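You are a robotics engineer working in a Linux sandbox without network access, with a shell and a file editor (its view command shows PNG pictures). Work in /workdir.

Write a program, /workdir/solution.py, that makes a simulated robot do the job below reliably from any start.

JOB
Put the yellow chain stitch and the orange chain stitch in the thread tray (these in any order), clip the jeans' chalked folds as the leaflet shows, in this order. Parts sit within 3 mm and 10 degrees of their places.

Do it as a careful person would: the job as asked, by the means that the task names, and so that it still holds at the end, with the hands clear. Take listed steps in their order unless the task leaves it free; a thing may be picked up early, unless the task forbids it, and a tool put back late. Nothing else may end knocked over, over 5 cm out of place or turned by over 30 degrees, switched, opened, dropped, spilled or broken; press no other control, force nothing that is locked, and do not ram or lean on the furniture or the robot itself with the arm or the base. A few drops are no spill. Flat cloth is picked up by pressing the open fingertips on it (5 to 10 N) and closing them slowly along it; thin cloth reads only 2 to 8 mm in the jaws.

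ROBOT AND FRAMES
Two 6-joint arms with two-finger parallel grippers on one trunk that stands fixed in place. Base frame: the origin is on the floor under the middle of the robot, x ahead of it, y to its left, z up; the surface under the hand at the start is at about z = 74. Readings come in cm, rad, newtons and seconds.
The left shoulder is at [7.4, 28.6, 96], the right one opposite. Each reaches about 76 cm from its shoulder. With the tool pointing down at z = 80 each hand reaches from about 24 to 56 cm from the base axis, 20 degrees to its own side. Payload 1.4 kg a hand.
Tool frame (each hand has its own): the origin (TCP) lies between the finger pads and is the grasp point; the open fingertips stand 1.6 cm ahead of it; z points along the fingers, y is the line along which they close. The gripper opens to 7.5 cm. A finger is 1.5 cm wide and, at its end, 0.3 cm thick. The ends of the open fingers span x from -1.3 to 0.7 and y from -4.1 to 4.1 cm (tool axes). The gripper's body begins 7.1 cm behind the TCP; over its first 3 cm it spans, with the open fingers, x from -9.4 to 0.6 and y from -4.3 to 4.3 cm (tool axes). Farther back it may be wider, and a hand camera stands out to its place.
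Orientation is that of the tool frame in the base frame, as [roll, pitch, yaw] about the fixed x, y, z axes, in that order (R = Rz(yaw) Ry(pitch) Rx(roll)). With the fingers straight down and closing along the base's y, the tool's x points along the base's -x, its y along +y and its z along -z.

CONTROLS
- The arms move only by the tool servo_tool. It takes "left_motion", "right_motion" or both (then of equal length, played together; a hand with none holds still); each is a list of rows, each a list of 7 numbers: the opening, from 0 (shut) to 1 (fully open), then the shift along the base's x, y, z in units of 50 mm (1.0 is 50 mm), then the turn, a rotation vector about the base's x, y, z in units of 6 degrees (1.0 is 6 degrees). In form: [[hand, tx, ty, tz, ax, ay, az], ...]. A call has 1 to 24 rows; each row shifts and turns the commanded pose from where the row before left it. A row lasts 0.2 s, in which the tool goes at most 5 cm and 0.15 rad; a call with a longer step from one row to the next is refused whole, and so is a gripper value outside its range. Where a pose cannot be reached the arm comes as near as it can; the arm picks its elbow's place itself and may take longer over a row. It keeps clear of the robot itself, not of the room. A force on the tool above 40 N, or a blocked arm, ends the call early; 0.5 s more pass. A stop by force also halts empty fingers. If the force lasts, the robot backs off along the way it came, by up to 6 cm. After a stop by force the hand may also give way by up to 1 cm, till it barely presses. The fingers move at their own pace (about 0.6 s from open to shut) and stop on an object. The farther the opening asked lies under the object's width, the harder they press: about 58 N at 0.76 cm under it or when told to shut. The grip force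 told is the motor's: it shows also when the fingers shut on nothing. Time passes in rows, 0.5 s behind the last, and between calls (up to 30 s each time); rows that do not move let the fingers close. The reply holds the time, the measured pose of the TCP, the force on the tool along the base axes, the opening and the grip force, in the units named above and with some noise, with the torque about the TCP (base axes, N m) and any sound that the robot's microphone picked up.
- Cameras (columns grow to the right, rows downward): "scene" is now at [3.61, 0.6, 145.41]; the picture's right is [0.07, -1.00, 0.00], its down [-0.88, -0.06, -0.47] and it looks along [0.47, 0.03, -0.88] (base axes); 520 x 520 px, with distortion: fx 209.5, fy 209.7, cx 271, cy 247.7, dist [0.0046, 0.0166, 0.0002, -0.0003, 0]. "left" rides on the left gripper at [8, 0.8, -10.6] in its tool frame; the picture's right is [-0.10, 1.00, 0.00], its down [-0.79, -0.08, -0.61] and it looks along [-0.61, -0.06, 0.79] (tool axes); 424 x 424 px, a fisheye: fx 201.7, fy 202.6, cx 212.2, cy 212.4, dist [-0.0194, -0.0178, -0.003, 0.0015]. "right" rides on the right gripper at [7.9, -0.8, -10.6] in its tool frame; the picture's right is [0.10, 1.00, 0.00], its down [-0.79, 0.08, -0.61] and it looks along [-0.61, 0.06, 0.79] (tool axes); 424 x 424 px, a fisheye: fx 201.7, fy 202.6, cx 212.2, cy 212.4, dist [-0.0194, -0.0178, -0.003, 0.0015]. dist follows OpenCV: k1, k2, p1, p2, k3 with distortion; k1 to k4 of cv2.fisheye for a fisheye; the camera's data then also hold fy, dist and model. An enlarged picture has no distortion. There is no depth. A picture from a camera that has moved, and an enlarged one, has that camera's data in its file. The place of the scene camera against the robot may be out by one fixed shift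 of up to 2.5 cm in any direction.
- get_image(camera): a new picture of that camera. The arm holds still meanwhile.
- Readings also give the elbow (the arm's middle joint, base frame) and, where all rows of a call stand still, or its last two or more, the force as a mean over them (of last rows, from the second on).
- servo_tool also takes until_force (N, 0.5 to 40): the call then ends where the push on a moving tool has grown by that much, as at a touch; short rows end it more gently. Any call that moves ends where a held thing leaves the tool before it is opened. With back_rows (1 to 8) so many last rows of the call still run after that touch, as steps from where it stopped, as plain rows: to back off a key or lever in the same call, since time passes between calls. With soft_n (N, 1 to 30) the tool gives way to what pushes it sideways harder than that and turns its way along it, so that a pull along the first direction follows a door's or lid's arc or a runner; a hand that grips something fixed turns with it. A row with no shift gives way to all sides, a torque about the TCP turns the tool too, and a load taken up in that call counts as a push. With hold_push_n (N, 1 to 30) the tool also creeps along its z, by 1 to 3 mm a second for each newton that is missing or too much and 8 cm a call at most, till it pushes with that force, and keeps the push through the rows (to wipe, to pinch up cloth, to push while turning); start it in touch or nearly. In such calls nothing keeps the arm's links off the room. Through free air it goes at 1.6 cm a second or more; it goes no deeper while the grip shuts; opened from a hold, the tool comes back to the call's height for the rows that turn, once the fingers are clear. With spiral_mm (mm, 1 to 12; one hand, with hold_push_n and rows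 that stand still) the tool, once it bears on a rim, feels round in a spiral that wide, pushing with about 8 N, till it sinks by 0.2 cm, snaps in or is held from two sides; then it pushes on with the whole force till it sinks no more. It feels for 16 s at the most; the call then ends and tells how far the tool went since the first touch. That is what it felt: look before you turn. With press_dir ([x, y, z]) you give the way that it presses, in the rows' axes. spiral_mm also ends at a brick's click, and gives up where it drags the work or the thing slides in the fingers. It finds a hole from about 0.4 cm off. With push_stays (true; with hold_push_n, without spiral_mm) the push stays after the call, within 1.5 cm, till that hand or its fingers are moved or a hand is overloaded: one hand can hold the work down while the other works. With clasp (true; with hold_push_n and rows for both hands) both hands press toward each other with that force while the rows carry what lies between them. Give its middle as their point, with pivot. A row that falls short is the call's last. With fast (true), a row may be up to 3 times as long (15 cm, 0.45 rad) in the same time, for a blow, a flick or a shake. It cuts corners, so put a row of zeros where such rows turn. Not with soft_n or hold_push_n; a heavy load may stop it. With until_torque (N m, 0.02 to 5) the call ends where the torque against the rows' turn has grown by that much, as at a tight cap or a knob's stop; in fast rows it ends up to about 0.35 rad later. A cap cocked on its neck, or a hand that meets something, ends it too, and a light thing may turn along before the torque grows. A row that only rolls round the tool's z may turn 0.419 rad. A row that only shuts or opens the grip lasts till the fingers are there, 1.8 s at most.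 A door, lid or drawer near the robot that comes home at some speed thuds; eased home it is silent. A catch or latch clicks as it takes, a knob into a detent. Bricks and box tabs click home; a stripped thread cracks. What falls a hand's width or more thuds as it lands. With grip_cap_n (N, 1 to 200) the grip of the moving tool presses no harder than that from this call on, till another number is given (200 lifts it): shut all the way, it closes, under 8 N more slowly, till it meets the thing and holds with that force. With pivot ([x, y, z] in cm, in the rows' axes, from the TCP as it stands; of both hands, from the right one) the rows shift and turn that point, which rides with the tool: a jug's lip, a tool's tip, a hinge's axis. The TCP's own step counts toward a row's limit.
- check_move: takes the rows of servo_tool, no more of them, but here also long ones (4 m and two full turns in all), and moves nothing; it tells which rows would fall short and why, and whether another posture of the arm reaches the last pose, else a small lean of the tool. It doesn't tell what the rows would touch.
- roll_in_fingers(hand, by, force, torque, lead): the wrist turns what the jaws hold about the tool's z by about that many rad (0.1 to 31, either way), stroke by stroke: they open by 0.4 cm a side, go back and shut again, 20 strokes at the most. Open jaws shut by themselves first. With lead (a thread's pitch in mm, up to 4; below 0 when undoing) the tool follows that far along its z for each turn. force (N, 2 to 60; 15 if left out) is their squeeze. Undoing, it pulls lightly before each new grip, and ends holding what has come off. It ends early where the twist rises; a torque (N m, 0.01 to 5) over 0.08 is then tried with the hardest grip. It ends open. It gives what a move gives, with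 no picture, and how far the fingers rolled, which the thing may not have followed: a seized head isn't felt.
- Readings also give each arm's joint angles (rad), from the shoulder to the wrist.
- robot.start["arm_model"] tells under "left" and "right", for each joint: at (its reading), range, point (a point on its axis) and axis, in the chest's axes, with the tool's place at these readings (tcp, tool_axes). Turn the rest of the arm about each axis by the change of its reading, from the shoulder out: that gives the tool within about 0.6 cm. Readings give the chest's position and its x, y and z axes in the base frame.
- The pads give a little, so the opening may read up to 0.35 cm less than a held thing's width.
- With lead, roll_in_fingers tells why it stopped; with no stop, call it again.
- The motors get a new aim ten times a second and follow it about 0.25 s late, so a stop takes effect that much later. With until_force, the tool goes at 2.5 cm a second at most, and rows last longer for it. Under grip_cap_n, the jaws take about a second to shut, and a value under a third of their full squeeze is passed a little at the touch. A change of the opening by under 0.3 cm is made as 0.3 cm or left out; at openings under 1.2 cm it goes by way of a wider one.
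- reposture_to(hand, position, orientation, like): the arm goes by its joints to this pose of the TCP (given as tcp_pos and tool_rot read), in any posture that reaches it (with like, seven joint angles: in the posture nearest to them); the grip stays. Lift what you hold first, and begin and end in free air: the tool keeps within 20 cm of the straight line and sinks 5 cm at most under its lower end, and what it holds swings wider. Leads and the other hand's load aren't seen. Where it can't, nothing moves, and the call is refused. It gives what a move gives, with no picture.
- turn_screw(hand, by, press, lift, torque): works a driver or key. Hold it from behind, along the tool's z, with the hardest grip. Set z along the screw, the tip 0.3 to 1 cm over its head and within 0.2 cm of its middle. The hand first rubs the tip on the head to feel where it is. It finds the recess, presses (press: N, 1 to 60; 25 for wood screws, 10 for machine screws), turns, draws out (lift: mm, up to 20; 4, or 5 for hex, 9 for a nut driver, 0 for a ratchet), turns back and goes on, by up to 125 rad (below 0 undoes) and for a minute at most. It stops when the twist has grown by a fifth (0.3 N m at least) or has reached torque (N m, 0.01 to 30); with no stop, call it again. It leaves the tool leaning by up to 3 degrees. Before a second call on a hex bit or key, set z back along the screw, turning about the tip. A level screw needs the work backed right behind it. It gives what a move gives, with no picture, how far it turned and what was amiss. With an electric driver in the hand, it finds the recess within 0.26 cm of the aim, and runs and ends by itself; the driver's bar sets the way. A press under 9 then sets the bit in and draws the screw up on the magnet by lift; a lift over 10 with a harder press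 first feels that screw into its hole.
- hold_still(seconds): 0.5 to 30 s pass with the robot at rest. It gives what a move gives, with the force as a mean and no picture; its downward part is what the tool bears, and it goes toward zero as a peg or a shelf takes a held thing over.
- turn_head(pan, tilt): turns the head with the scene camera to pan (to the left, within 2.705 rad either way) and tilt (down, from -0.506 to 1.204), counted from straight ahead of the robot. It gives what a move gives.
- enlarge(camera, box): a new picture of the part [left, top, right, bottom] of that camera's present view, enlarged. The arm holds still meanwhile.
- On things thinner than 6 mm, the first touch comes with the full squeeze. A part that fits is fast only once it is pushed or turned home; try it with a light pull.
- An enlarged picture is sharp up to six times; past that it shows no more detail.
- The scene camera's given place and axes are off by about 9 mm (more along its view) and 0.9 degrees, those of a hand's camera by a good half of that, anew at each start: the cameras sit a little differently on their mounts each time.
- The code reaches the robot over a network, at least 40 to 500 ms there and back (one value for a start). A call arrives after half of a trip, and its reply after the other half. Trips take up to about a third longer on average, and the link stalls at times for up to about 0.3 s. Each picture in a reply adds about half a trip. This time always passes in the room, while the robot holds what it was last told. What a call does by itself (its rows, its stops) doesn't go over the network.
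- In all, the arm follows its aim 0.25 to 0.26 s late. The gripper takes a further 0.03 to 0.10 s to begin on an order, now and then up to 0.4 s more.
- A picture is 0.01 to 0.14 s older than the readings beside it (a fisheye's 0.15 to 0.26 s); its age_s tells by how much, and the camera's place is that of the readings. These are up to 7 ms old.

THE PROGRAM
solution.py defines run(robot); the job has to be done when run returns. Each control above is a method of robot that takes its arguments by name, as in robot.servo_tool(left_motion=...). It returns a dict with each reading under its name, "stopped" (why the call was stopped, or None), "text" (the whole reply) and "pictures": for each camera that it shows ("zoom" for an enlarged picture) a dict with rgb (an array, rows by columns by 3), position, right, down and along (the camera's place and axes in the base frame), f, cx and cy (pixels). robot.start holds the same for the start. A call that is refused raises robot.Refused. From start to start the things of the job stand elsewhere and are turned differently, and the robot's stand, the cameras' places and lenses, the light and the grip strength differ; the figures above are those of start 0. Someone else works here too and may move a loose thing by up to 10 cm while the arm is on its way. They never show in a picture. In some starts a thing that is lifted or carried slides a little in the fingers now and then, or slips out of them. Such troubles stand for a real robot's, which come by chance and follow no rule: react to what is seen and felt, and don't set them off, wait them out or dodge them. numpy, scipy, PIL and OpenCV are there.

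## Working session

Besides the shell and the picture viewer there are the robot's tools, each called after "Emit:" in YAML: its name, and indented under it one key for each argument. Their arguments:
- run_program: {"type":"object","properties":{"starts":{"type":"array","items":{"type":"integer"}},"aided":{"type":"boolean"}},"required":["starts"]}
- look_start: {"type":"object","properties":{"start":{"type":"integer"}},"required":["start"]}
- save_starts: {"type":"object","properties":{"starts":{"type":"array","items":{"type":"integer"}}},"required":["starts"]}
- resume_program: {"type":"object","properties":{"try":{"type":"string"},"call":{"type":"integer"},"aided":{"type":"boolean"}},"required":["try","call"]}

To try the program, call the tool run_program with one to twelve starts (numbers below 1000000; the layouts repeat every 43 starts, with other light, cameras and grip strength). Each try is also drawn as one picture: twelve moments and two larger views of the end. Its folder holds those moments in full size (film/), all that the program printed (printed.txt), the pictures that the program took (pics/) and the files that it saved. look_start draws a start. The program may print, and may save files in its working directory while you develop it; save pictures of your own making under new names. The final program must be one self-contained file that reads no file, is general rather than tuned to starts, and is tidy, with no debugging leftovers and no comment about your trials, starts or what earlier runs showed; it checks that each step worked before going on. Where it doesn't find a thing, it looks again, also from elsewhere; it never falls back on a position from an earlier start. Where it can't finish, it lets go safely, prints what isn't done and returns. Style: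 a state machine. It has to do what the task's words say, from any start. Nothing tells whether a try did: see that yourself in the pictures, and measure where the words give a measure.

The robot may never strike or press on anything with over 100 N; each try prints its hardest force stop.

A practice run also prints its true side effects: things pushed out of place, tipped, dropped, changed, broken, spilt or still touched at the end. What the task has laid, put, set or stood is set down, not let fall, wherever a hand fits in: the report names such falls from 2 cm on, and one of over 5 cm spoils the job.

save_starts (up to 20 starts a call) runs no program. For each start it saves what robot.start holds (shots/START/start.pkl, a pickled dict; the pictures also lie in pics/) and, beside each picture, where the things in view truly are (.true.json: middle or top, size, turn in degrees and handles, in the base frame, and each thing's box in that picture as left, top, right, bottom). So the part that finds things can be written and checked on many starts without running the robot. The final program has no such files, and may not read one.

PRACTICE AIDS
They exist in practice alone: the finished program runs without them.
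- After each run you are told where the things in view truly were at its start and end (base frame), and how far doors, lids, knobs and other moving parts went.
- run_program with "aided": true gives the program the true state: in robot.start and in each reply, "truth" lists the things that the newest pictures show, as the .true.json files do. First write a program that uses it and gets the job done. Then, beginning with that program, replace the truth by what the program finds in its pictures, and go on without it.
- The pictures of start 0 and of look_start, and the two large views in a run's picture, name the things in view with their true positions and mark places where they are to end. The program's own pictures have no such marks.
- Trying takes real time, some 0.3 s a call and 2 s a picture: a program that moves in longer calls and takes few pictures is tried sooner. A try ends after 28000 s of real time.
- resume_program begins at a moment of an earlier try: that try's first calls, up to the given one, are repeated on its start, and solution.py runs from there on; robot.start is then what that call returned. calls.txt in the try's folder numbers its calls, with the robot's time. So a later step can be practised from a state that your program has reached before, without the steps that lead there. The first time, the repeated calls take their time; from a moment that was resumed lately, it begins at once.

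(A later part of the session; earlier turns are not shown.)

```bash
cd /workdir && cat src/a_geometry.py src/b_view.py
```

```text
"""Pull two chain stitches out of a pair of jeans, lay them in the tray, then clip the chalked folds.

Lengths are in cm. Poses are 4x4 matrices in the board frame: x and y count from the middle of
the board (+y towards the tray), z from the floor. The board's printed grid and the jeans' marks
locate every picture, and these located pictures calibrate the arms as the job goes on.
"""
import copy
import itertools
from collections import Counter, namedtuple

import cv2
import numpy as np
from scipy.ndimage import gaussian_filter1d, maximum_filter1d, minimum_filter1d
from scipy.optimize import least_squares
from scipy.sparse.csgraph import connected_components
from scipy.spatial.distance import cdist
from scipy.spatial.transform import Rotation

# ---------------------------------------------------------------- shapes of the things

TABLE_Z, MAT_Z, JEANS_Z = 74.0, 74.9, 77.7
WALL_Y = -64.0
MAT_HALF = (16.5, 36.5)
GRID_PITCH = (1.946, 1.974)
RACKS = ((12.0, -25.0), (9.0, -32.0))             # half length along x, y
RACK_TOP = 76.1
TRAY_Y, TRAY_HALF, TRAY_FLOOR, TRAY_RIM = 30.0, (13.1, 6.0), 75.3, 77.1
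JEANS_SIDE = ((0, -9.3), (2.5, -18), (15, -18), (15.3, -4), (15, 3), (13.5, 11), (13.4, 15))
JEANS_SHAPE = JEANS_SIDE + tuple((-x, y) for x, y in JEANS_SIDE[:0:-1])
FOLDS = ((0.0, -8.0, 14.3, 79.6), (7.8, 4.0, 14.3, 78.9), (-7.8, 4.0, 14.3, 78.9))   # x, y from, y to, top
SEAM_X, SEAM_END = 1.1, 10.65                     # where the chain stitches leave their seams
STRAND_CELL = 0.25
THREAD_LENGTH, THREAD_OPENING = 26.0, 2.2
CLIP_SIZE = {'red': np.array([1.5, 1.1, 4.6]), 'green': np.array([1.3, 1.1, 3.6])}   # along slot, across, up
JAW_LENGTH = {'red': 2.1, 'green': 1.5}
MARKS = {'red': [(0.0, 12.0 - 4.21 * k) for k in range(5)],
         'green': [(x, y) for x in (7.8, -7.8) for y in (12.2, 7.3)]}

FINGER_PROFILE = ((1.6, 0.25), (-0.4, 0.65), (-2.4, 1.4), (-5.4, 2.9), (-7.1, 2.9))   # tool z, thickness
FINGER_FRONT = 0.65                               # tool x of the fingers' edge that faces the camera
FINGERTIPS = [(FINGER_FRONT, 0, FINGER_PROFILE[0][0])]
PINCH = np.array([0.0, 0.0, 0.95])                # where the fingers hold a thing, in the tool frame
FULL_OPENING, PAD_GIVE = 7.5, 0.06
UP = np.array([0.0, 0.0, 1.0])
RANDOM = np.random.default_rng(0)


# ---------------------------------------------------------------- poses

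def turn(vector):
    """Rotation matrices for rotation vectors of any batch shape."""
    vector = np.asarray(vector, float)
    return Rotation.from_rotvec(vector.reshape(-1, 3).copy()).as_matrix().reshape(vector.shape + (3,))


def rigid(rotation=np.eye(3), position=(0, 0, 0)):
    position = np.asarray(position, float)
    pose = np.zeros(np.broadcast_shapes(rotation.shape[:-2], position.shape[:-1]) + (4, 4))
    pose[..., :3, :3], pose[..., :3, 3], pose[..., 3, 3] = rotation, position, 1
    return pose


def planar(place):
    """Poses for places (x, y, yaw)."""
    place = np.asarray(place, float)
    return rigid(turn(place * UP), place * (1, 1, 0))


def inverse(pose):
    return np.linalg.inv(pose)


def apply(pose, points):
    """Points (n, 3) carried by poses (..., 4, 4)."""
    return np.asarray(points, float) @ pose[..., :3, :3].swapaxes(-1, -2) + pose[..., None, :3, 3]


def nudge(pose, step):
    """The pose shifted by step[:3] and turned about its own origin by step[3:]."""
    step = np.asarray(step, float)
    return rigid(turn(step[..., 3:]) @ pose[..., :3, :3], pose[..., :3, 3] + step[..., :3])


def gap(goal, pose):
    """The step that nudges pose onto goal."""
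    rotation = goal[..., :3, :3] @ pose[..., :3, :3].swapaxes(-1, -2)
    vector = Rotation.from_matrix(rotation.reshape(-1, 3, 3)).as_rotvec().reshape(rotation.shape[:-1])
    return np.concatenate([goal[..., :3, 3] - pose[..., :3, 3], vector], -1)


def raised(pose, height):
    return rigid(position=np.multiply.outer(height, UP)) @ pose


def pointing(heading, tilt):
    """Tool rotation whose fingers lean from straight down by tilt towards heading (degrees)."""
    return (turn(np.multiply.outer(np.radians(heading), UP))
            @ turn(np.multiply.outer(np.radians(tilt), (0, -1, 0))) @ np.diag([-1.0, 1, -1]))


def dot(a, b):
    return (a * b).sum(-1)


def length(vector):
    return np.linalg.norm(vector, axis=-1)


def lattice(*axes):
    return np.stack(np.meshgrid(*axes, indexing='ij'), -1).reshape(-1, len(axes)).astype(float)


def corners(half):
    return lattice(*[(-h, h) for h in half])


def hand_parts(opening):
    """Point clouds (tool frame) of the hand's convex parts that the hand's camera can see."""
    depths, thickness = np.array(FINGER_PROFILE[::-1]).T
    parts = []
    for side in (-1, 1):
        for levels in ((1.6, 1.0, 0.3, -0.4), (-0.4, -1.4, -2.4), (-2.4, -3.9, -5.4, -7.1)):
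            parts.append(np.array([
                (x, side * (opening / 2 + y), z) for z in levels
                for x in np.linspace(FINGER_FRONT, z - 1.85, 2 + int((1.6 - z) * 0.7))
                for y in (0, np.interp(z, depths, thickness))]))
    parts.append(lattice(np.linspace(-9.4, 0.6, 6), np.linspace(-4.5, 4.5, 7), (-7.1, -10.1)))
    parts.append(lattice((-8.5, -4.4, -0.3), (-4, 0, 4), (-10.1, -15, -20, -25)))
    return parts


# ---------------------------------------------------------------- pictures and where they were taken

class View:
    """A picture with its lens and the camera's pose."""

    def __init__(self, picture, pose):
        self.picture, self.pose = picture, pose
        self.rgb = picture['rgb'].astype(np.float32)
        self.log = np.log(cv2.GaussianBlur(self.rgb, (0, 0), 0.7) + 10)
        self.fisheye = picture.get('model') == 'fisheye'
        self.centre = np.array([picture['cx'], picture['cy']]) - 0.5
        self.clear = np.ones(self.rgb.shape[:2], np.float32)        # 1 where the picture shows the room
        if self.fisheye:
            self.clear[length(np.indices(self.clear.shape).T - self.centre) > len(self.clear) / 2 - 6] = 0

    def project(self, points, pose=None):
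        x, y, z = np.moveaxis(apply(inverse(self.pose if pose is None else pose), points), -1, 0)
        lens = self.picture
        if self.fisheye:
            radius = np.hypot(x, y) + 1e-9
            angle = np.arctan2(radius, z)
            bend = np.polyval([*lens['dist'][::-1], 1], np.minimum(angle, 1.2) ** 2)
            scale = angle * bend / radius
        else:
            scale = 1 / np.maximum(z, 0.1)
        return np.stack([lens['f'] * x * scale, lens.get('fy', lens['f']) * y * scale], -1) + self.centre

    def pixels_per_cm(self, point):
        offset = apply(inverse(self.pose), [point])[0]
        return self.picture['f'] / (length(offset) if self.fisheye else max(offset[2], 1))

    def hit(self, pixels, terrain, heights):
        """Where the rays through pixels of an enlarged picture meet a height map."""
        rays = np.c_[pixels - self.centre, np.full(len(pixels), self.picture['f'])] @ self.pose[:3, :3].T
        levels = np.arange(80, TABLE_Z - 0.1, -0.08)
        path = self.pose[:3, 3] + rays[:, None] * ((levels - self.pose[2, 3]) / np.minimum(rays[:, 2:], -1))[..., None]
        return path[np.arange(len(path)), (levels <= terrain.height(heights, path) + 0.1).argmax(1)]

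    def paint(self, image, points, value, pose=None):
        """Fill the outline of a convex body."""
        pixels = np.clip(self.project(points, pose), -2000, 2000)
        cv2.fillConvexPoly(image, cv2.convexHull(np.round(pixels * 8).astype(np.int32)), value, shift=3)

    def footprint(self, points):
        """An image that is 1 within the outline of those points that lie ahead of the camera."""
        image, ahead = np.zeros_like(self.clear), apply(inverse(self.pose), points)[:, 2] > 1
        if ahead.any():
            self.paint(image, points[ahead], 1)
        return image

    def hide_hand(self, opening, eye):
        for part in hand_parts(opening):
            self.paint(self.clear, part, 0, eye)
        self.clear = cv2.erode(self.clear, np.ones((5, 5)), borderValue=0)

    def without(self, bodies):
        """A copy of the view in which whatever lies behind these convex bodies does not count."""
        view = copy.copy(self)
        view.clear = self.clear * np.prod([1 - self.footprint(points) for points in bodies], 0, np.float32)
        return view

    def shows(self, points, pose=None):
        return sample(self.clear, self.project(points, pose)) > 0.99


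def sample(image, pixels):
    """Image values at pixels (..., 2); zero outside the image."""
    count = pixels.size // 2
    flat = np.zeros((count // 1024 + 1, 1024, 2), np.float32)
    flat.reshape(-1, 2)[:count] = np.clip(pixels, -1e4, 1e4).reshape(-1, 2)
    values = cv2.remap(image, flat, None, cv2.INTER_LINEAR).reshape((-1,) + image.shape[2:])
    return values[:count].reshape(pixels.shape[:-1] + image.shape[2:])


def reported_pose(picture):
    axes = np.array([picture['right'], picture['down'], picture['along']], float).T
    return rigid(Rotation.from_matrix(axes).as_matrix(), picture['position'])


def along(segments, z, spacing):
    """Points on level segments, and the normals to their right."""
    points, normals = [], []
    for a, b in np.array(segments, float):
        count = max(1, round(length(b - a) / spacing))
        points += [(*(a + (b - a) * (k + 0.5) / count), z) for k in range(count)]
        normals += [np.array([b[1] - a[1], a[0] - b[0], 0]) / length(b - a)] * count
    return np.array(points), np.array(normals)


def ring(polygon):
    return list(zip(polygon, polygon[1:] + polygon[:1]))


def rectangle(half_x, half_y, x=0.0, y=0.0):
    return [(x + half_x, y - half_y), (x + half_x, y + half_y), (x - half_x, y + half_y), (x - half_x, y - half_y)]


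BRIGHT, RED, BLUE = np.full(3, 1 / 3), np.array([1.0, 0, 0]), np.array([-0.5, -0.5, 1])

# Outlines for a rough search: points, normals, and the colour that grows along the normals.
Outline = namedtuple('Outline', 'points normals colour')
MAT_OUTLINE = Outline(*along(ring(rectangle(*MAT_HALF)), MAT_Z, 2.5), BRIGHT * 2)
JEANS_OUTLINE = Outline(*along(ring(JEANS_SHAPE), MAT_Z + 1.4, 2.5), BLUE * -6)

# Lines for the exact fit: a step grows along the normal, a ridge is a bright line; width in cm.
Lines = namedtuple('Lines', 'points normals colour is_ridge width contrast on_jeans')
RIM_SIDES, RIM_ENDS = (Lines(*along(ring(rectangle(*MAT_HALF))[k::2], MAT_Z, 0.5), RED, False, 0.03, 0.04, False)
                       for k in (0, 1))
GRID = Lines(*along([((k * GRID_PITCH[0], -35.5), (k * GRID_PITCH[0], 35.5)) for k in range(-8, 9)]
                    + [((-15.5, k * GRID_PITCH[1]), (15.5, k * GRID_PITCH[1])) for k in range(-18, 19)], MAT_Z, 0.5),
             BRIGHT, True, 0.05, 0.008, False)
WAISTBAND = Lines(*along([((a, 11.26), (b, 11.26)) for a, b in ((-12, -9), (-6.8, -2), (2, 6.8), (9, 12))],
                         JEANS_Z - 0.05, 0.15), BRIGHT, False, 0.2, 0.04, True)
CHALK = Lines(*along([((a, y), (a + 1.2, y)) for a in (-3, 1.8) for y in (12.0, 3.47, -0.53)], JEANS_Z - 0.05, 0.1),
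              BRIGHT, True, 0.35, 0.03, True)
LINES = (GRID, RIM_SIDES, RIM_ENDS, WAISTBAND, CHALK)


def search(score, spread, batch=400):
    """Cross-entropy search for the best scoring parameters, which lie about spread from zero."""
    mean, covariance = np.zeros(len(spread)), np.diag(np.square(spread))
    for count in [3 * batch] + [batch] * (3 + int(1.4 * len(spread))):
        trials = RANDOM.multivariate_normal(mean, covariance, count)
        best = trials[np.argsort(score(trials) - length(trials / spread) ** 2)[-6 - batch // 16:]]
        mean, covariance = best.mean(0), 0.3 * covariance + np.cov(best.T)
    return mean


def search_outlines(view, outlines, poses_for, spread):
    """Search for the parameters whose camera pose best fits the outlines.

    Returns the parameters, and the mean contrast across the outlines that are in sight (1 at best).
    """
    def contrast(poses):
        total, seen = 0, 0
        for (points, normals, _), image in zip(outlines, images):
            for reach in (0.7, 1.5, 3.0):
                inner, outer = (sample(image, view.project(points + normals * d, poses)) for d in (-reach, reach))
                valid = inner[..., 1] * outer[..., 1] > 0.99
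                total = total + (np.tanh(outer[..., 0] - inner[..., 0]) * valid).sum(-1)
                seen = seen + valid.sum(-1)
        return total, seen

    images = [np.dstack([view.log @ outline.colour, view.clear]).astype(np.float32) for outline in outlines]
    mean = search(lambda trials: contrast(poses_for(trials))[0], spread)
    total, seen = contrast(poses_for(mean))
    return mean, total / max(seen, 60)


def unobstructed(view, lines, tray):
    """Which points of the lines the camera should see."""
    visible, camera = view.shows(lines.points), view.pose[:3, 3]
    if not lines.on_jeans:
        for share in (0.1, 0.6):
            ray = lines.points + (camera - lines.points) * share * (JEANS_Z - MAT_Z) / (camera[2] - MAT_Z)
            visible &= (np.abs(ray[:, :2] - (0, -1.5)) > (15.3, 16.6)).any(1)
            visible &= (np.abs(apply(inverse(tray), ray)[:, :2]) > TRAY_HALF).any(1)
    return visible


Sighting = namedtuple('Sighting', 'view lines points pixels normals scale weights sought')


def find_lines(view, lines, tray, reach):
    """Look across each visible line point, reach cm to both sides, for the line itself."""
    visible = unobstructed(view, lines, tray)
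    points, normals = lines.points[visible], lines.normals[visible]
    pixels = view.project(points)
    tangent = view.project(points + 0.01 * np.cross(UP, normals)) - pixels
    tangent /= length(tangent)[:, None] + 1e-12
    across = tangent[:, ::-1] * (-1, 1)
    scale = dot(view.project(points + 0.01 * normals) - pixels, across) * 100
    across *= (np.sign(scale) * np.maximum(0.5, np.abs(scale) * lines.width / 3))[:, None]
    scale = np.abs(scale)
    samples = np.maximum(3, reach * scale / length(across))
    offsets = np.arange(-int(samples.max(initial=3)) - 8, int(samples.max(initial=3)) + 9)
    tracks = pixels[:, None] + offsets[:, None] * across[:, None]
    colours = sum(sample(view.rgb, tracks + k * tangent[:, None]) for k in (-2, -1, 0, 1, 2)) / 5 + 8
    profile = np.log(colours @ lines.colour)
    if lines.is_ridge:
        response = gaussian_filter1d(profile, 1.5, 1) - gaussian_filter1d(profile, 5, 1)
    else:
        response = gaussian_filter1d(profile, 2, 1, order=1)
    usable = minimum_filter1d(sample(view.clear, tracks), 9, 1) > 0.99
    if lines is GRID and len(points):
        tint = colours / colours.mean(2, keepdims=True)
        usable &= maximum_filter1d(length(tint - np.median(tint[:, len(offsets) // 2], 0)), 13, 1) < 0.2
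        usable &= maximum_filter1d(profile, 17, 1) - minimum_filter1d(profile, 17, 1) < 0.5
    peak = (response * (usable & (np.abs(offsets) <= samples[:, None])))[:, 1:-1].argmax(1) + 1
    rows = np.arange(len(points))
    before, top, after = (response[rows, peak + k] for k in (-1, 0, 1))
    found = (top > lines.contrast) & (top >= before) & (top >= after) & usable[rows, peak] & (peak > 1)
    sought = (scale > (1.5 / lines.width if lines.on_jeans else 2)) & usable[:, len(offsets) // 2]
    found &= sought
    shift = offsets[peak] + 0.5 * (before - after) / np.minimum(before - 2 * top + after, -1e-9)
    return Sighting(view, lines, points[found], (pixels + shift[:, None] * across)[found],
                    (across / dot(across, across)[:, None])[found], (scale / length(across))[found],
                    np.minimum(top / (3 * lines.contrast), 1)[found], sought.sum())


Fix = namedtuple('Fix', 'pose information good')


def fit_lines(views, spread, tray):
    """Refine the common camera pose of the views, whose standard deviation is spread, on the lines they show.

    The fix is good if a fair share of each kind of line then lies where it belongs.
    """
    def sight(reach):
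        return [find_lines(view, lines, tray, reach) for view in views for lines in LINES]

    def misfit(sighting, step):
        return dot(sighting.view.project(sighting.points, nudge(start, step)) - sighting.pixels, sighting.normals)

    start, step, stiffness = views[0].pose, np.zeros(6), np.diag(spread ** -2.0)
    for reach, tolerance in ((0.9, 0.3), (0.9, 0.15), (0.6, 0.06), (0.15, 0.0)):
        sightings = sight(reach)
        weights = np.concatenate([s.weights for s in sightings]) / 8
        noise = np.maximum(1.2, tolerance * np.concatenate([s.scale for s in sightings]))
        errors, *nearby = (np.concatenate([misfit(s, step + e) for s in sightings]) for e in 1e-4 * np.eye(7, 6, -1))
        slopes = (np.array(nearby) - errors).T * 1e4
        for _ in range(8):
            weighted = slopes.T * weights / (noise * (1 + (errors / noise) ** 2)) ** 2
            information = weighted @ slopes
            change = -np.linalg.solve(information + stiffness, weighted @ errors + stiffness @ step)
            step, errors = step + change, errors + slopes @ change
        for view in views:
            view.pose = nudge(start, step)

    tally = np.array([((np.abs(misfit(s, step)) < np.maximum(2, 0.08 * s.scale)).sum(),
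                       len(s.points) if s.lines is GRID else s.sought) for s in sight(0.9)])
    hits, sought = tally.reshape(len(views), -1, 2).sum(0).T
    good = hits.sum() > 60 and hits[0] >= 0.45 * sought[0] - 10 and (hits >= 0.35 * sought - 8).all()
    return Fix(views[0].pose, information, good)


def find_fingertips(views, eye, opening):
    """The middle between the open fingertips in the camera's frame, from pictures with varied backgrounds."""
    def contrast(shifts):
        total = 0
        for view in views:
            pixels, ahead = (view.project(outline + d, rigid(position=shifts) @ eye) for d in (0, 0.01 * tangents))
            across = (ahead - pixels)[..., ::-1] * (-1, 1) / length(ahead - pixels)[..., None]
            for reach in (1, 3, 9):
                step = sample(view.log, pixels + reach * across) - sample(view.log, pixels - reach * across)
                total = total + np.tanh(1.5 * length(step)).sum(-1)
        return total

    edge = np.array([(FINGER_FRONT, 0.6, -0.4), (FINGER_FRONT, 0.23, 1.6), (FINGER_FRONT, 0, 1.6),
                     (-0.3, 0, 1.6), (-2.3, 0, -0.4)]) + (0, opening / 2, 0)
    outline = np.vstack([np.linspace(a, b, 12)[1:-1] * (1, side, 1) for side in (-1, 1) for a, b in zip(edge, edge[1:])])
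    tangents = np.repeat([(b - a) * (1, side, 1) for side in (-1, 1) for a, b in zip(edge, edge[1:])], 10, 0)
    return apply(inverse(rigid(position=search(contrast, np.full(3, 0.8))) @ eye), FINGERTIPS)[0]
```

```bash
cd /workdir && cat src/c_arm.py src/d_terrain.py src/g_plan.py
```

```text
# ---------------------------------------------------------------- an arm and its calibration

class Kinematics:
    """Closed-form joint angles, axes and room to spare for tool poses as the motors read them."""
    LEAST_BEND, JOINT_MARGIN = 0.27, 0.05         # the elbow stays bent, and the joints stay off their stops

    def __init__(self, model, chest):
        moving = [k for k, axis in enumerate(model['axis']) if length(axis) > 0.5]
        points = np.array(model['point'])[moving] + chest
        tool = rigid(np.array(model['tool_axes']).T, np.add(model['tcp'], chest))
        wrist = points[5] + tool[:3, 2] * dot(points[4] - points[5], tool[:3, 2])
        self.base = np.array([*points[0, :2], points[1, 2]])
        self.offset = length(points[1] - self.base)
        self.links = length(np.diff([*points[1:4], wrist], axis=0))
        self.wrist = apply(inverse(tool), [wrist])
        ranges = np.array(model['range'])[moving]
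        self.limits = ranges - ranges.mean(1, keepdims=True)
        self.reference = (tool, *self.solve(tool)[:3])
        self.limits[1:4] = (ranges + (self.reference[1] - np.array(model['at'])[moving])[:, None])[1:4]
        self.limits += (self.JOINT_MARGIN, -self.JOINT_MARGIN)
        self.limits[2, 0] = self.LEAST_BEND

    def solve(self, tool):
        """Joint angles, points on the joints' axes, the axes, and how much farther the arm could stretch."""
        upper, fore, hand = self.links
        wrist, x, z = apply(tool, self.wrist)[..., 0, :], tool[..., :3, 0], tool[..., :3, 2]
        outward = (wrist - self.base) * (1, 1, 0)
        outward /= length(outward)[..., None]
        sideways = np.cross(UP, outward)

        def direction(angle):
            return np.sin(angle)[..., None] * outward + np.cos(angle)[..., None] * UP

        pitch = np.arctan2(dot(z, outward), z[..., 2]) % (2 * np.pi)
        swivel = np.cross(direction(pitch), sideways)
        shoulder, carpus = self.base + self.offset * outward, wrist - hand * direction(pitch)
        span = length(carpus - shoulder)
        longest = np.sqrt(upper ** 2 + fore ** 2 + 2 * upper * fore * np.cos(self.LEAST_BEND))
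        bend = np.arccos(np.maximum((np.minimum(span, longest) ** 2 - upper ** 2 - fore ** 2) / (2 * upper * fore), -1))
        lean = (np.arctan2(dot(carpus - shoulder, outward), (carpus - shoulder)[..., 2])
                - np.arctan2(fore * np.sin(bend), upper + fore * np.cos(bend)))
        angles = np.stack([np.arctan2(outward[..., 1], outward[..., 0]), lean, bend, pitch - lean - bend,
                           np.arcsin(np.clip(dot(z, sideways), -1, 1)),
                           np.arctan2(dot(np.cross(-swivel, x), z), dot(-swivel, x))], -1)
        points = np.broadcast_arrays(self.base, shoulder, shoulder + upper * direction(lean), carpus, wrist, wrist)
        axes = np.broadcast_arrays(UP, sideways, sideways, sideways, swivel, z)
        return angles, np.stack(points, -2), np.stack(axes, -2), longest - span

    def slack(self, tool):
        """Distance to the nearest limit of reach, roughly in cm; negative where out of reach."""
        angles, _, _, stretch = self.solve(tool)
        room = np.minimum(angles - self.limits[:, 0], self.limits[:, 1] - angles)[..., [0, 1, 3, 4, 5]].min(-1)
        return np.minimum(np.minimum(stretch, 15 * room), 15 * (self.limits[2, 1] - angles[..., 2]))

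    def forward(self, angles):
        """The tool's pose for these angles, each kept within its range."""
        tool, known, points, axes = self.reference
        return self.swing(tool, points, axes, np.clip(angles, *self.limits.T) - known)

    def within_reach(self, tool):
        return np.where(self.slack(tool)[..., None, None] > 0, tool, self.forward(self.solve(tool)[0]))

    @staticmethod
    def swing(tool, points, axes, change):
        """The tool's pose once the joints have turned by change."""
        rotations = turn(axes * change[..., None])
        joints = rigid(rotations, points - (rotations @ points[..., None])[..., 0])
        for k in range(5, -1, -1):
            tool = joints[..., k, :, :] @ tool
        return tool


class Calibration:
    """Maps the poses that the motors read to true poses in the board frame.

    The unknowns are the joints' offsets, their sag per cm of the hand's lever, the stand of the arm
    and the seat of the camera. What they leave unexplained in the last picture is applied near it.
    """
    SPREAD = np.repeat([0.05, 0.0006, 2.5, 0.5, 0.004, 0.015, 0.8, 0.01], [6, 6, 2, 1, 2, 1, 3, 3])
    PLAY = np.repeat([0.1, 0.004], 3)             # scatter of a single pose about the model

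    def __init__(self, kinematics, nominal_eye):
        self.kinematics, self.nominal_eye = kinematics, nominal_eye
        self.tips = None                          # the fingertips' place in the camera's frame
        self.reset(np.eye(4))

    def reset(self, board):
        self.stand = inverse(board) @ rigid(position=self.kinematics.base)
        self.values, self.covariance = np.zeros(24), np.eye(24)
        self.sightings, self.last, self.rest = [], np.eye(4), np.zeros(6)

    def eye(self, values=None):
        return nudge(self.nominal_eye, (self.values if values is None else values)[18:])

    def model(self, read, values):
        _, points, axes, _ = self.kinematics.solve(read)
        lever = dot(np.cross(UP, apply(read, [(-3.5, 0, -11)]) - points), axes)
        tool = self.kinematics.swing(read, points, axes, values[:6] + values[6:12] * lever)
        return nudge(self.stand, values[12:18]) @ rigid(position=-self.kinematics.base) @ tool

    def true(self, read):
        distance = length(gap(read, self.last) / np.repeat([12, 0.5], 3))
        return nudge(self.model(read, self.values), np.multiply.outer(np.exp(-distance ** 2), self.rest))

    def read(self, true):
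        to_base = rigid(position=self.kinematics.base) @ inverse(self.stand)
        read = to_base @ true
        for _ in range(4):
            read = nudge(read, gap(to_base @ true, to_base @ self.true(read)))
        return read

    def uncertainty(self, read):
        """Standard deviation of the camera's pose that the model gives for this reading."""
        poses = np.array([self.model(read, values) @ self.eye(values)
                          for values in self.values + 1e-3 * np.eye(25, 24) * self.SPREAD])
        slopes = gap(poses[:24], poses[24]).T * 1e3
        return np.hypot(np.sqrt(np.diag(slopes @ self.covariance @ slopes.T)), 1.5 * self.PLAY)

    def learn(self, read, fix):
        covariance = np.linalg.inv(fix.information + np.diag((100 * self.PLAY) ** -2)) + np.diag(self.PLAY ** 2)
        self.sightings.append((read, fix.pose, np.linalg.inv(np.linalg.cholesky(covariance))))
        reads, cameras, whitening = map(np.array, zip(*self.sightings))

        def misfit(scaled):
            values = scaled * self.SPREAD
            errors = (whitening @ gap(cameras, self.model(reads, values) @ self.eye(values))[..., None])[..., 0]
            errors /= (1 + dot(errors, errors)[:, None] / 16) ** 0.25
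            tips = [] if self.tips is None else (apply(inverse(self.eye(values)), FINGERTIPS)[0] - self.tips) / 0.02
            return np.r_[errors.ravel(), tips, scaled]

        result = least_squares(misfit, self.values / self.SPREAD, max_nfev=8)
        self.values, self.covariance = result.x * self.SPREAD, np.linalg.inv(result.jac.T @ result.jac)
        self.last, self.rest = read, gap(fix.pose @ inverse(self.eye()), self.model(read, self.values))


def straight(start, goal, pace=1.0, turning_pace=0.1):
    """Poses along a straight move, at most a pace (cm, rad) apart; the start itself is left out."""
    step = gap(goal, start)
    count = max(1, int(np.ceil(max(length(step[:3]) / pace, length(step[3:]) / turning_pace))))
    return nudge(start, np.linspace(0, 1, count + 1)[1:, None] * step)


class Blocked(Exception):
    """A move did not get where it was meant to."""


class Arm:
    """Moves one hand. Its methods take true poses; the rows sent to the robot are worked out from them."""
    SLAB_FRONT, SLAB_TOP, LINK_RADIUS = 18.5, 83.5, 8.0
    BULGES = ((0, 0, 0), (-9.4, 0, -7.1), (-9.4, 0, -10.1), (-8.5, 0, -20), (9.5, 0, -11))
    EASE = np.array([0.5, 0.25, 0.7, 1.0, 1.0, 0.0])                   # how readily each joint makes a small turn

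    def __init__(self, robot, side):
        self.robot, self.side, self.readings = robot, side, robot.start
        self.kinematics = Kinematics(robot.start['arm_model'][side], robot.start['chest position'])
        eye = inverse(self.reading()) @ reported_pose(robot.start['pictures'][side])
        self.calibration = Calibration(self.kinematics, eye)
        self.command, self.opening = self.reading(), self.width()
        self.parked = False

    def reading(self):
        rotation = Rotation.from_euler('xyz', self.readings[self.side + '_tool_rot']).as_matrix()
        return rigid(rotation, self.readings[self.side + '_tcp_pos'])

    def width(self):
        return self.readings[self.side + '_grip_width']

    def pose(self):
        return self.calibration.true(self.reading())

    def joints(self, read, true):
        """Where shoulder, elbow and the wrist's two joints are, given the tool's poses as read and in truth."""
        return apply(true @ inverse(read), self.kinematics.solve(read)[1][..., 1:5, :])

    def room(self, read, true):
        """How far the hand keeps from the slab that carries the arms, and the links from the wall."""
        x, _, z = np.moveaxis(apply(read, self.BULGES), -1, 0)
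        from_slab = np.maximum(x - self.SLAB_FRONT, z - self.SLAB_TOP).min(-1)
        return np.minimum(from_slab, self.joints(read, true)[..., 1].min(-1) - self.LINK_RADIUS - WALL_Y)

    def slack(self, poses):
        read = self.calibration.read(poses)
        return np.minimum(self.kinematics.slack(read), self.room(read, poses))

    def parts(self, opening):
        """Point clouds (tool frame) of the hand's convex parts, its camera and the camera's stalk."""
        eye = self.calibration.eye()
        camera = apply(eye, lattice((-1.8, 0, 1.8), (-1.8, 0, 1.8), (-2.5, 0.5)))
        stalk = np.linspace(eye[:3, 3], (0, 0, -13), 6)[:, None] + lattice((0,), (-0.8, 0.8), (-0.8, 0.8))
        return [*hand_parts(opening), camera, stalk.reshape(-1, 3)]

    def hull(self, opening):
        return np.vstack(self.parts(opening))

    def bodies(self):
        """Point clouds of all the arm's convex parts, as it stands."""
        joints = self.joints(self.reading(), self.pose())[:, None] + corners((3.5, 3.5, 3.5))
        return [*map(np.vstack, zip(joints, joints[1:])), *(apply(self.pose(), part) for part in self.parts(self.width()))]

    def play(self, commands, **options):
        """Send commanded poses, one a row. Raises Blocked where the arm stops or stays far behind."""
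        self.parked = False
        commands = [pose for a, b in zip([self.command, *commands], commands) for pose in straight(a, b, 4.5, 0.14)]
        for first in range(0, len(commands), 24):
            chunk = np.array([self.command, *commands[first:first + 24]])
            steps = gap(chunk[1:], chunk[:-1]) / np.repeat([5, np.radians(6)], 3)
            rows = [[min(self.opening / FULL_OPENING, 1.0), *map(float, step)] for step in steps]
            self.readings = self.robot.servo_tool(**{self.side + '_motion': rows}, **options)
            self.command = chunk[-1]
            lag = gap(self.command, self.reading())
            if self.readings['stopped'] or length(lag[:3]) > 2.5 or length(lag[3:]) > 0.15:
                reason = self.readings['stopped'] or 'the hand stayed behind'
                self.rest()
                raise Blocked(reason)

    def grip(self, opening, **options):
        self.opening = opening
        self.play([self.command] * 2, **options)

    def rest(self, seconds=0.5):
        """Wait until the hand has come to rest. Later moves count from where it is then."""
        for _ in range(8):
            before = self.reading()
            self.readings = self.robot.hold_still(seconds=seconds)
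            if length(gap(self.reading(), before)[:3]) < 0.02:
                break
        self.command = self.reading()

    def glide(self, *goals, pace=1.0):
        """Move in straight lines through the goals, pace cm a row."""
        path = [self.command]
        for goal in goals:
            path += list(straight(path[-1], self.calibration.read(goal), pace))
        self.play(self.kinematics.within_reach(np.array(path[1:] + path[-1:])))

    def shift(self, step, point=PINCH):
        """Shift a point of the tool by a small step, keeping whatever lead the command has over the hand.

        Sideways, the joints near the hand do most of it: the shoulder would stick and throw the hand off.
        """
        _, points, axes, _ = self.kinematics.solve(self.command)
        levers = np.cross(axes, apply(self.command, [point]) - points).T * self.EASE
        change = self.EASE * (np.linalg.pinv(levers) @ (step * (1, 1, 0) @ self.calibration.stand[:3, :3]))
        goal = raised(self.kinematics.swing(self.command, points, axes, change), step[2])
        self.play([*straight(self.command, goal), goal])

    def miss(self, goal, point):
        """How far a point of the tool is from where it would be at the goal."""
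        return (apply(goal, [point]) - apply(self.pose(), [point]))[0]

    def lead(self):
        """How far the command lies beyond the hand."""
        return gap(self.command, self.reading())[:3]

    def strains(self):
        """Whether the command leads the hand by more than the joints' friction explains."""
        return length(self.lead()[:2]) > 0.8 or not -1.0 < self.lead()[2] < 1.4

    def settle(self, goal, point=PINCH):
        """Lead the command past the goal until friction lets a point of the tool arrive."""
        step = gap(self.calibration.read(goal), self.reading())
        if length(step[3:]) > 0.03:
            self.play([nudge(self.command, step)] * 2)
        for _ in range(5):
            miss = self.miss(goal, point)
            if length(miss * (1, 1, 0.6)) < 0.14 or self.strains():
                break
            self.shift(np.clip(0.85 * miss, -0.5, 0.5), point)

    def leaning(self, position, heading):
        """The most upright tool pose at position, with this heading, that is well within reach."""
        tilts = np.arange(-25, 46, 2.5)
        poses = rigid(pointing(heading, tilts), position)
        return poses[(np.abs(tilts - 5) - 50 * np.minimum(self.slack(poses), 1.5)).argmin()]

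    def arc(self, start, goal):
        """Commands for a swing by the joints that sags no lower than the straight line."""
        first, last = self.kinematics.solve(np.array([start, goal]))[0]
        share = np.linspace(0, 1, 41)[:, None]
        path = self.kinematics.forward(first + share * (last - first))
        steps = gap(path[1:], path[:-1])
        count = 2 + int(60 * max(length(steps[:, :3]).max() / 3.6, length(steps[:, 3:]).max() / 0.12))
        share = np.linspace(0, 1, count + 1)[1:, None]
        share = share ** 2 * (3 - 2 * share)
        path = self.kinematics.forward(first + share * (last - first))
        floor = start[2, 3] + share[:, 0] * (goal[2, 3] - start[2, 3])
        return self.kinematics.within_reach(raised(path, np.maximum(0, floor - path[:, 2, 3])))

    def travel(self, goal, clearance):
        """Go up, across and down to goal, no higher than needed. clearance rates a path of true poses."""
        start, goal = self.command, self.kinematics.within_reach(self.calibration.read(goal))
        routes = []
        for level in min(start[2, 3], goal[2, 3]) + np.arange(0, 30):
            a, b = (self.kinematics.within_reach(raised(pose, max(0, level - pose[2, 3]))) for pose in (start, goal))
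            read = np.array([a, *self.arc(a, b)])
            true = self.calibration.true(read)
            routes.append((min(clearance(true) - 1.2, self.room(read, true).min() + 0.3), a, read[1:], b))
            if routes[-1][0] > 0:
                break
        _, a, across, b = max(routes, key=lambda route: route[0])
        path = list(across)
        if length(gap(a, start)) > 0.01:
            path = [*self.kinematics.within_reach(straight(start, a, 1.5)), a] + path
        if length(gap(b, goal)) > 0.01:
            path += [b, *self.kinematics.within_reach(straight(b, goal, 1.5))]
        self.play(path + [goal])


# ---------------------------------------------------------------- what stands in the way

class Terrain:
    """Height maps of the table: ground is what a clip stands on, solid is all that a hand must clear."""
    CELL, CORNER, SHAPE = 0.25, np.array([-80.0, -100.0]), (560, 800)

    def __init__(self, tray, clips=()):
        self.ground = np.full(self.SHAPE, TABLE_Z, np.float32)
        self.fill(self.ground, rectangle(MAT_HALF[0] + 0.5, MAT_HALF[1] + 0.5), MAT_Z)
        self.fill(self.ground, rectangle(*TRAY_HALF), TRAY_FLOOR, tray)
        self.fill(self.ground, JEANS_SHAPE, JEANS_Z)
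        self.fixed = self.ground.copy()
        for half, y in RACKS:
            self.fill(self.fixed, rectangle(half, 0.15, y=y), RACK_TOP)
        self.fill(self.fixed, rectangle(*TRAY_HALF), TRAY_RIM, tray)
        self.fixed[self.cells(rectangle(*np.subtract(TRAY_HALF, 0.9)), tray)] = TRAY_FLOOR
        for x, first, last, top in FOLDS:
            self.fill(self.fixed, rectangle(0.15, (last - first) / 2, x, (first + last) / 2), top)
        self.solid = self.fixed.copy()
        self.fill(self.solid, rectangle(15, 45, 35, 25), 101)                  # the leaflet behind the board
        self.fill(self.solid, rectangle(70, 15, -10, WALL_Y - 15), 200)
        for clip in clips:
            points = clip.corners()
            self.fill(self.solid, cv2.convexHull(np.float32(points[:, :2]))[:, 0], points[:, 2].max())
        self.grown = {}

    def cells(self, polygon, frame):
        points = apply(frame, np.c_[polygon, np.zeros(len(polygon))])[:, :2]
        mask = np.zeros(self.SHAPE, np.uint8)
        cv2.fillPoly(mask, [np.round((points - self.CORNER)[:, ::-1] / self.CELL * 8).astype(np.int32)], 1, shift=3)
        return mask > 0

    def fill(self, heights, polygon, z, frame=np.eye(4)):
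        np.maximum(heights, z, out=heights, where=self.cells(polygon, frame))

    def height(self, heights, points):
        index = np.clip(np.round((points[..., :2] - self.CORNER) / self.CELL), 0, np.subtract(self.SHAPE, 1)).astype(int)
        return heights[index[..., 0], index[..., 1]]

    def drape(self):
        """The heights at which a limp thread lies over the fixed things."""
        heights = self.fixed
        for _ in range(9):
            heights = np.maximum(heights, cv2.dilate(heights, np.ones((3, 3))) - 1.7 * self.CELL)
        return heights

    def hides(self, points, camera):
        """Which points the fixed things hide from a camera."""
        rays = (camera - points) / length(camera - points)[:, None]
        path = points + np.arange(0.4, 8, 0.2)[:, None, None] * rays
        return (self.height(self.fixed, path) > path[..., 2]).any(0)

    def clearance(self, poses, points, margin):
        """For each pose, the least height of the points over what lies within margin beside them.

        A negative margin lets them brush past edges.
        """
        if margin not in self.grown:
            kernel = cv2.getStructuringElement(cv2.MORPH_ELLIPSE, (2 * round(abs(margin) / self.CELL) + 1,) * 2)
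            self.grown[margin] = (cv2.dilate if margin > 0 else cv2.erode)(self.solid, kernel)
        points = apply(poses, points)
        return (points[..., 2] - self.height(self.grown[margin], points)).min(-1)


# ---------------------------------------------------------------- planning grasps

HOVER = 3.5                                       # how far a hand rises straight up from a grasp
JAW_ROOM = 1.4                                    # how much wider than a thing the fingers open
HALF_TURN = planar((0, 0, np.pi))                 # a clip looks the same after it
Grasp = namedtuple('Grasp', 'arm tool width room cost')                # the cost is infinite if there is no way


def effort(arm, tools, opening, terrain, steepest=62, lowest=0.03, margin=0.25):
    """How awkward these tool poses are for the arm; infinite where it cannot take them."""
    shape, tools = tools.shape[:-2], tools.reshape(-1, 4, 4)
    tilt = np.degrees(np.arccos(np.clip(-tools[:, 2, 2], -1, 1)))
    cost = np.where((tilt < steepest) & (np.abs(tools[:, 2, 1]) < 0.4), (np.maximum(tilt - 15, 0) / 28) ** 2, np.inf)
    points = arm.hull(opening)
    fingers, body = points[points[:, 2] > -3], points[points[:, 2] <= -3]
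    for room, least, weight in ((lambda poses: terrain.clearance(poses, fingers, margin), lowest, 0),
                                (lambda poses: terrain.clearance(poses, body, 0.75), 0.5, 0.6),
                                (arm.slack, 0.25, 1.5),
                                (lambda poses: arm.slack(raised(poses, HOVER)), 0.0, 0)):
        live = np.isfinite(cost)
        if live.any():
            spare = room(tools[live]) - least
            cost[live] += np.where(spare > 0, weight / (np.abs(spare) + 0.5), np.inf)
    live = np.isfinite(cost)
    cost[live] += 0.8 * (terrain.clearance(tools[live], fingers, 0.75) < lowest)
    return cost.reshape(shape)


def thread_grasp(arm, points, wanted, terrain):
    """The best way to pinch a thread at one of the wanted points: near an end, off the ground if it can be.

    The longer part of the thread had best leave the fingers on the side away from the camera.
    """
    tools, costs = [], []
    options = lattice(np.arange(-45, 46, 15), np.arange(0, 46, 7.5))
    for point in points[wanted]:
        distances = length(points - point)
        around = points[distances < 1.2, :2]
        course = np.linalg.eigh((around - around.mean(0)).T @ (around - around.mean(0)))[1][:, 1]
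        longer_side = points[distances < 3].mean(0) - point
        height = point[2] - terrain.height(terrain.ground, point)
        for x, y in (course, -course):
            rotations = pointing(np.degrees(np.arctan2(y, x)) + options[:, 0], options[:, 1])
            poses = rigid(rotations, point - rotations @ PINCH)
            tips = apply(poses, [(FINGER_FRONT, 0, 1.6), (-0.25, 0, 1.6)])[..., 2].min(1)
            tools.append(raised(poses, np.maximum(0, point[2] - height + 0.05 - tips)))
            costs.append(4 * abs(length(longer_side) - 0.8) - 7 * min(height, 1.0) + (options[:, 0] / 35) ** 2
                         + options[:, 1] / 12 * (height < 0.5) + 6 * (dot(longer_side[:2], np.array([x, y])) < 0))
    tools = np.concatenate(tools)
    costs = np.concatenate(costs) + effort(arm, tools, THREAD_OPENING, terrain, lowest=-0.05, margin=-0.25)
    return Grasp(arm, tools[costs.argmin()], 0.0, THREAD_OPENING, costs.min())


class Planner:
    """Finds grasps that take a clip to its goal, by way of rests on the flat of the jeans where needed.

    A rest lets the other hand take over, or the same hand take a new grip to stand a lying clip up.
    """
    TRANSFER = 1.5                                # cost of one more pick and place
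    SPOTS = ((-11, -13), (-6, -13), (6, -13), (11, -13), (-11, -6), (-5, -5), (5, -5), (11, -6),
             (-11.5, 1), (11.5, 1), (-4.5, 1), (4.5, 1))

    def __init__(self, arms, clip, goal, terrain):
        self.arms, self.terrain, self.size = arms, terrain, clip.size
        self.goals = np.array([goal, goal @ HALF_TURN])
        self.grips, self.widths, self.penalties = self.list_grips()
        yaws = turn(np.radians(np.arange(0, 360, 30))[:, None] * UP)
        rotations = (yaws[:, None] @ [STANDING, *LYING, *(LYING @ HALF_TURN[:3, :3])]).reshape(-1, 3, 3)
        rests = at_rest(clip.colour, rotations, np.array(self.SPOTS)[:, None], terrain).reshape(-1, 4, 4)
        self.rests = rests[terrain.clearance(rests, lattice(*np.linspace(-0.5, 0.5, 3) * clip.size[:, None]), 1.0) > -0.1]
        self.onward = None                        # for each rest, the cost of getting from there to the goal
        self.tables = {}

    def list_grips(self):
        """Tool poses in the clip's frame: on its wide faces, on its narrow faces, or end to end."""
        grips, widths, penalties = [], [], []
        for heading, (below_top, pad, penalty) in itertools.product((0, 90, 180, 270), ((1.15, 1.1, 0), (1.0, 1.45, 0.4))):
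            rotations = pointing(heading, np.arange(-126, 127, 6))
            grips += list(rigid(rotations, UP * (self.size[2] / 2 - below_top) - rotations @ (0.1, 0, pad)))
            widths += [self.size[int(heading % 180 == 0)]] * len(rotations)
            penalties += [penalty + 0.9 * (heading % 180 > 0)] * len(rotations)
        for roll in (-1, 1):
            rotations = turn(np.radians(np.arange(0, 360, 15))[:, None] * UP) @ turn((roll * np.pi / 2, 0, 0))
            grips += list(rigid(rotations, -rotations @ (0.1, 0, 1.4)))
            widths += [self.size[2]] * len(rotations)
            penalties += [2.0] * len(rotations)
        return np.array(grips), np.array(widths), np.array(penalties)

    def efforts(self, arm, poses, room=JAW_ROOM, **limits):
        """A table of the efforts of holding a clip at each of the poses by each of the grips."""
        table = np.empty((len(poses), len(self.grips)))
        for width in np.unique(self.widths):
            chosen = self.widths == width
            table[:, chosen] = effort(arm, poses[:, None] @ self.grips[chosen], width + room, self.terrain, **limits)
        return table

    def after(self, arm):
        """For each grip, the cost of all that is left to do once the arm holds the clip by it."""
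        cost = self.efforts(arm, self.goals, steepest=40).min(0) * 1.5
        if self.onward is not None:
            cost = np.minimum(cost, (self.tables[arm] + self.onward[:, None]).min(0))
        return cost + self.penalties + self.TRANSFER

    def include_rests(self):
        if self.onward is None:
            self.tables = {arm: self.efforts(arm, self.rests) for arm in self.arms}
            for _ in range(3):
                self.onward = np.min([(self.tables[arm] + self.after(arm)).min(1) for arm in self.arms], 0)

    def pick(self, pose):
        """The best way to take hold of the clip at pose. In a tight spot the fingers open less and brush past edges."""
        options = []
        for arm in self.arms:
            after = self.after(arm)
            for room, margin, penalty in ((JAW_ROOM, 0.25, 0), (JAW_ROOM / 2, -0.25, 15)):
                costs = self.efforts(arm, pose[None], room, margin=margin)[0] + after + penalty
                k = costs.argmin()
                options.append(Grasp(arm, pose @ self.grips[k], self.widths[k], room, costs[k]))
        return min(options, key=lambda grasp: grasp.cost)

    def place(self, arm, held, width):
        """Where best to set down a clip whose pose in the tool frame is held."""
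        direct = effort(arm, self.goals @ inverse(held), width + JAW_ROOM, self.terrain, steepest=45) * 1.5
        if direct.min() < 2.5:
            return self.goals[direct.argmin()]
        self.include_rests()
        by_rest = effort(arm, self.rests @ inverse(held), width + JAW_ROOM, self.terrain, 66, -0.2) + self.onward
        costs = np.r_[direct, by_rest]
        return np.concatenate([self.goals, self.rests])[costs.argmin()] if np.isfinite(costs.min()) else None
```

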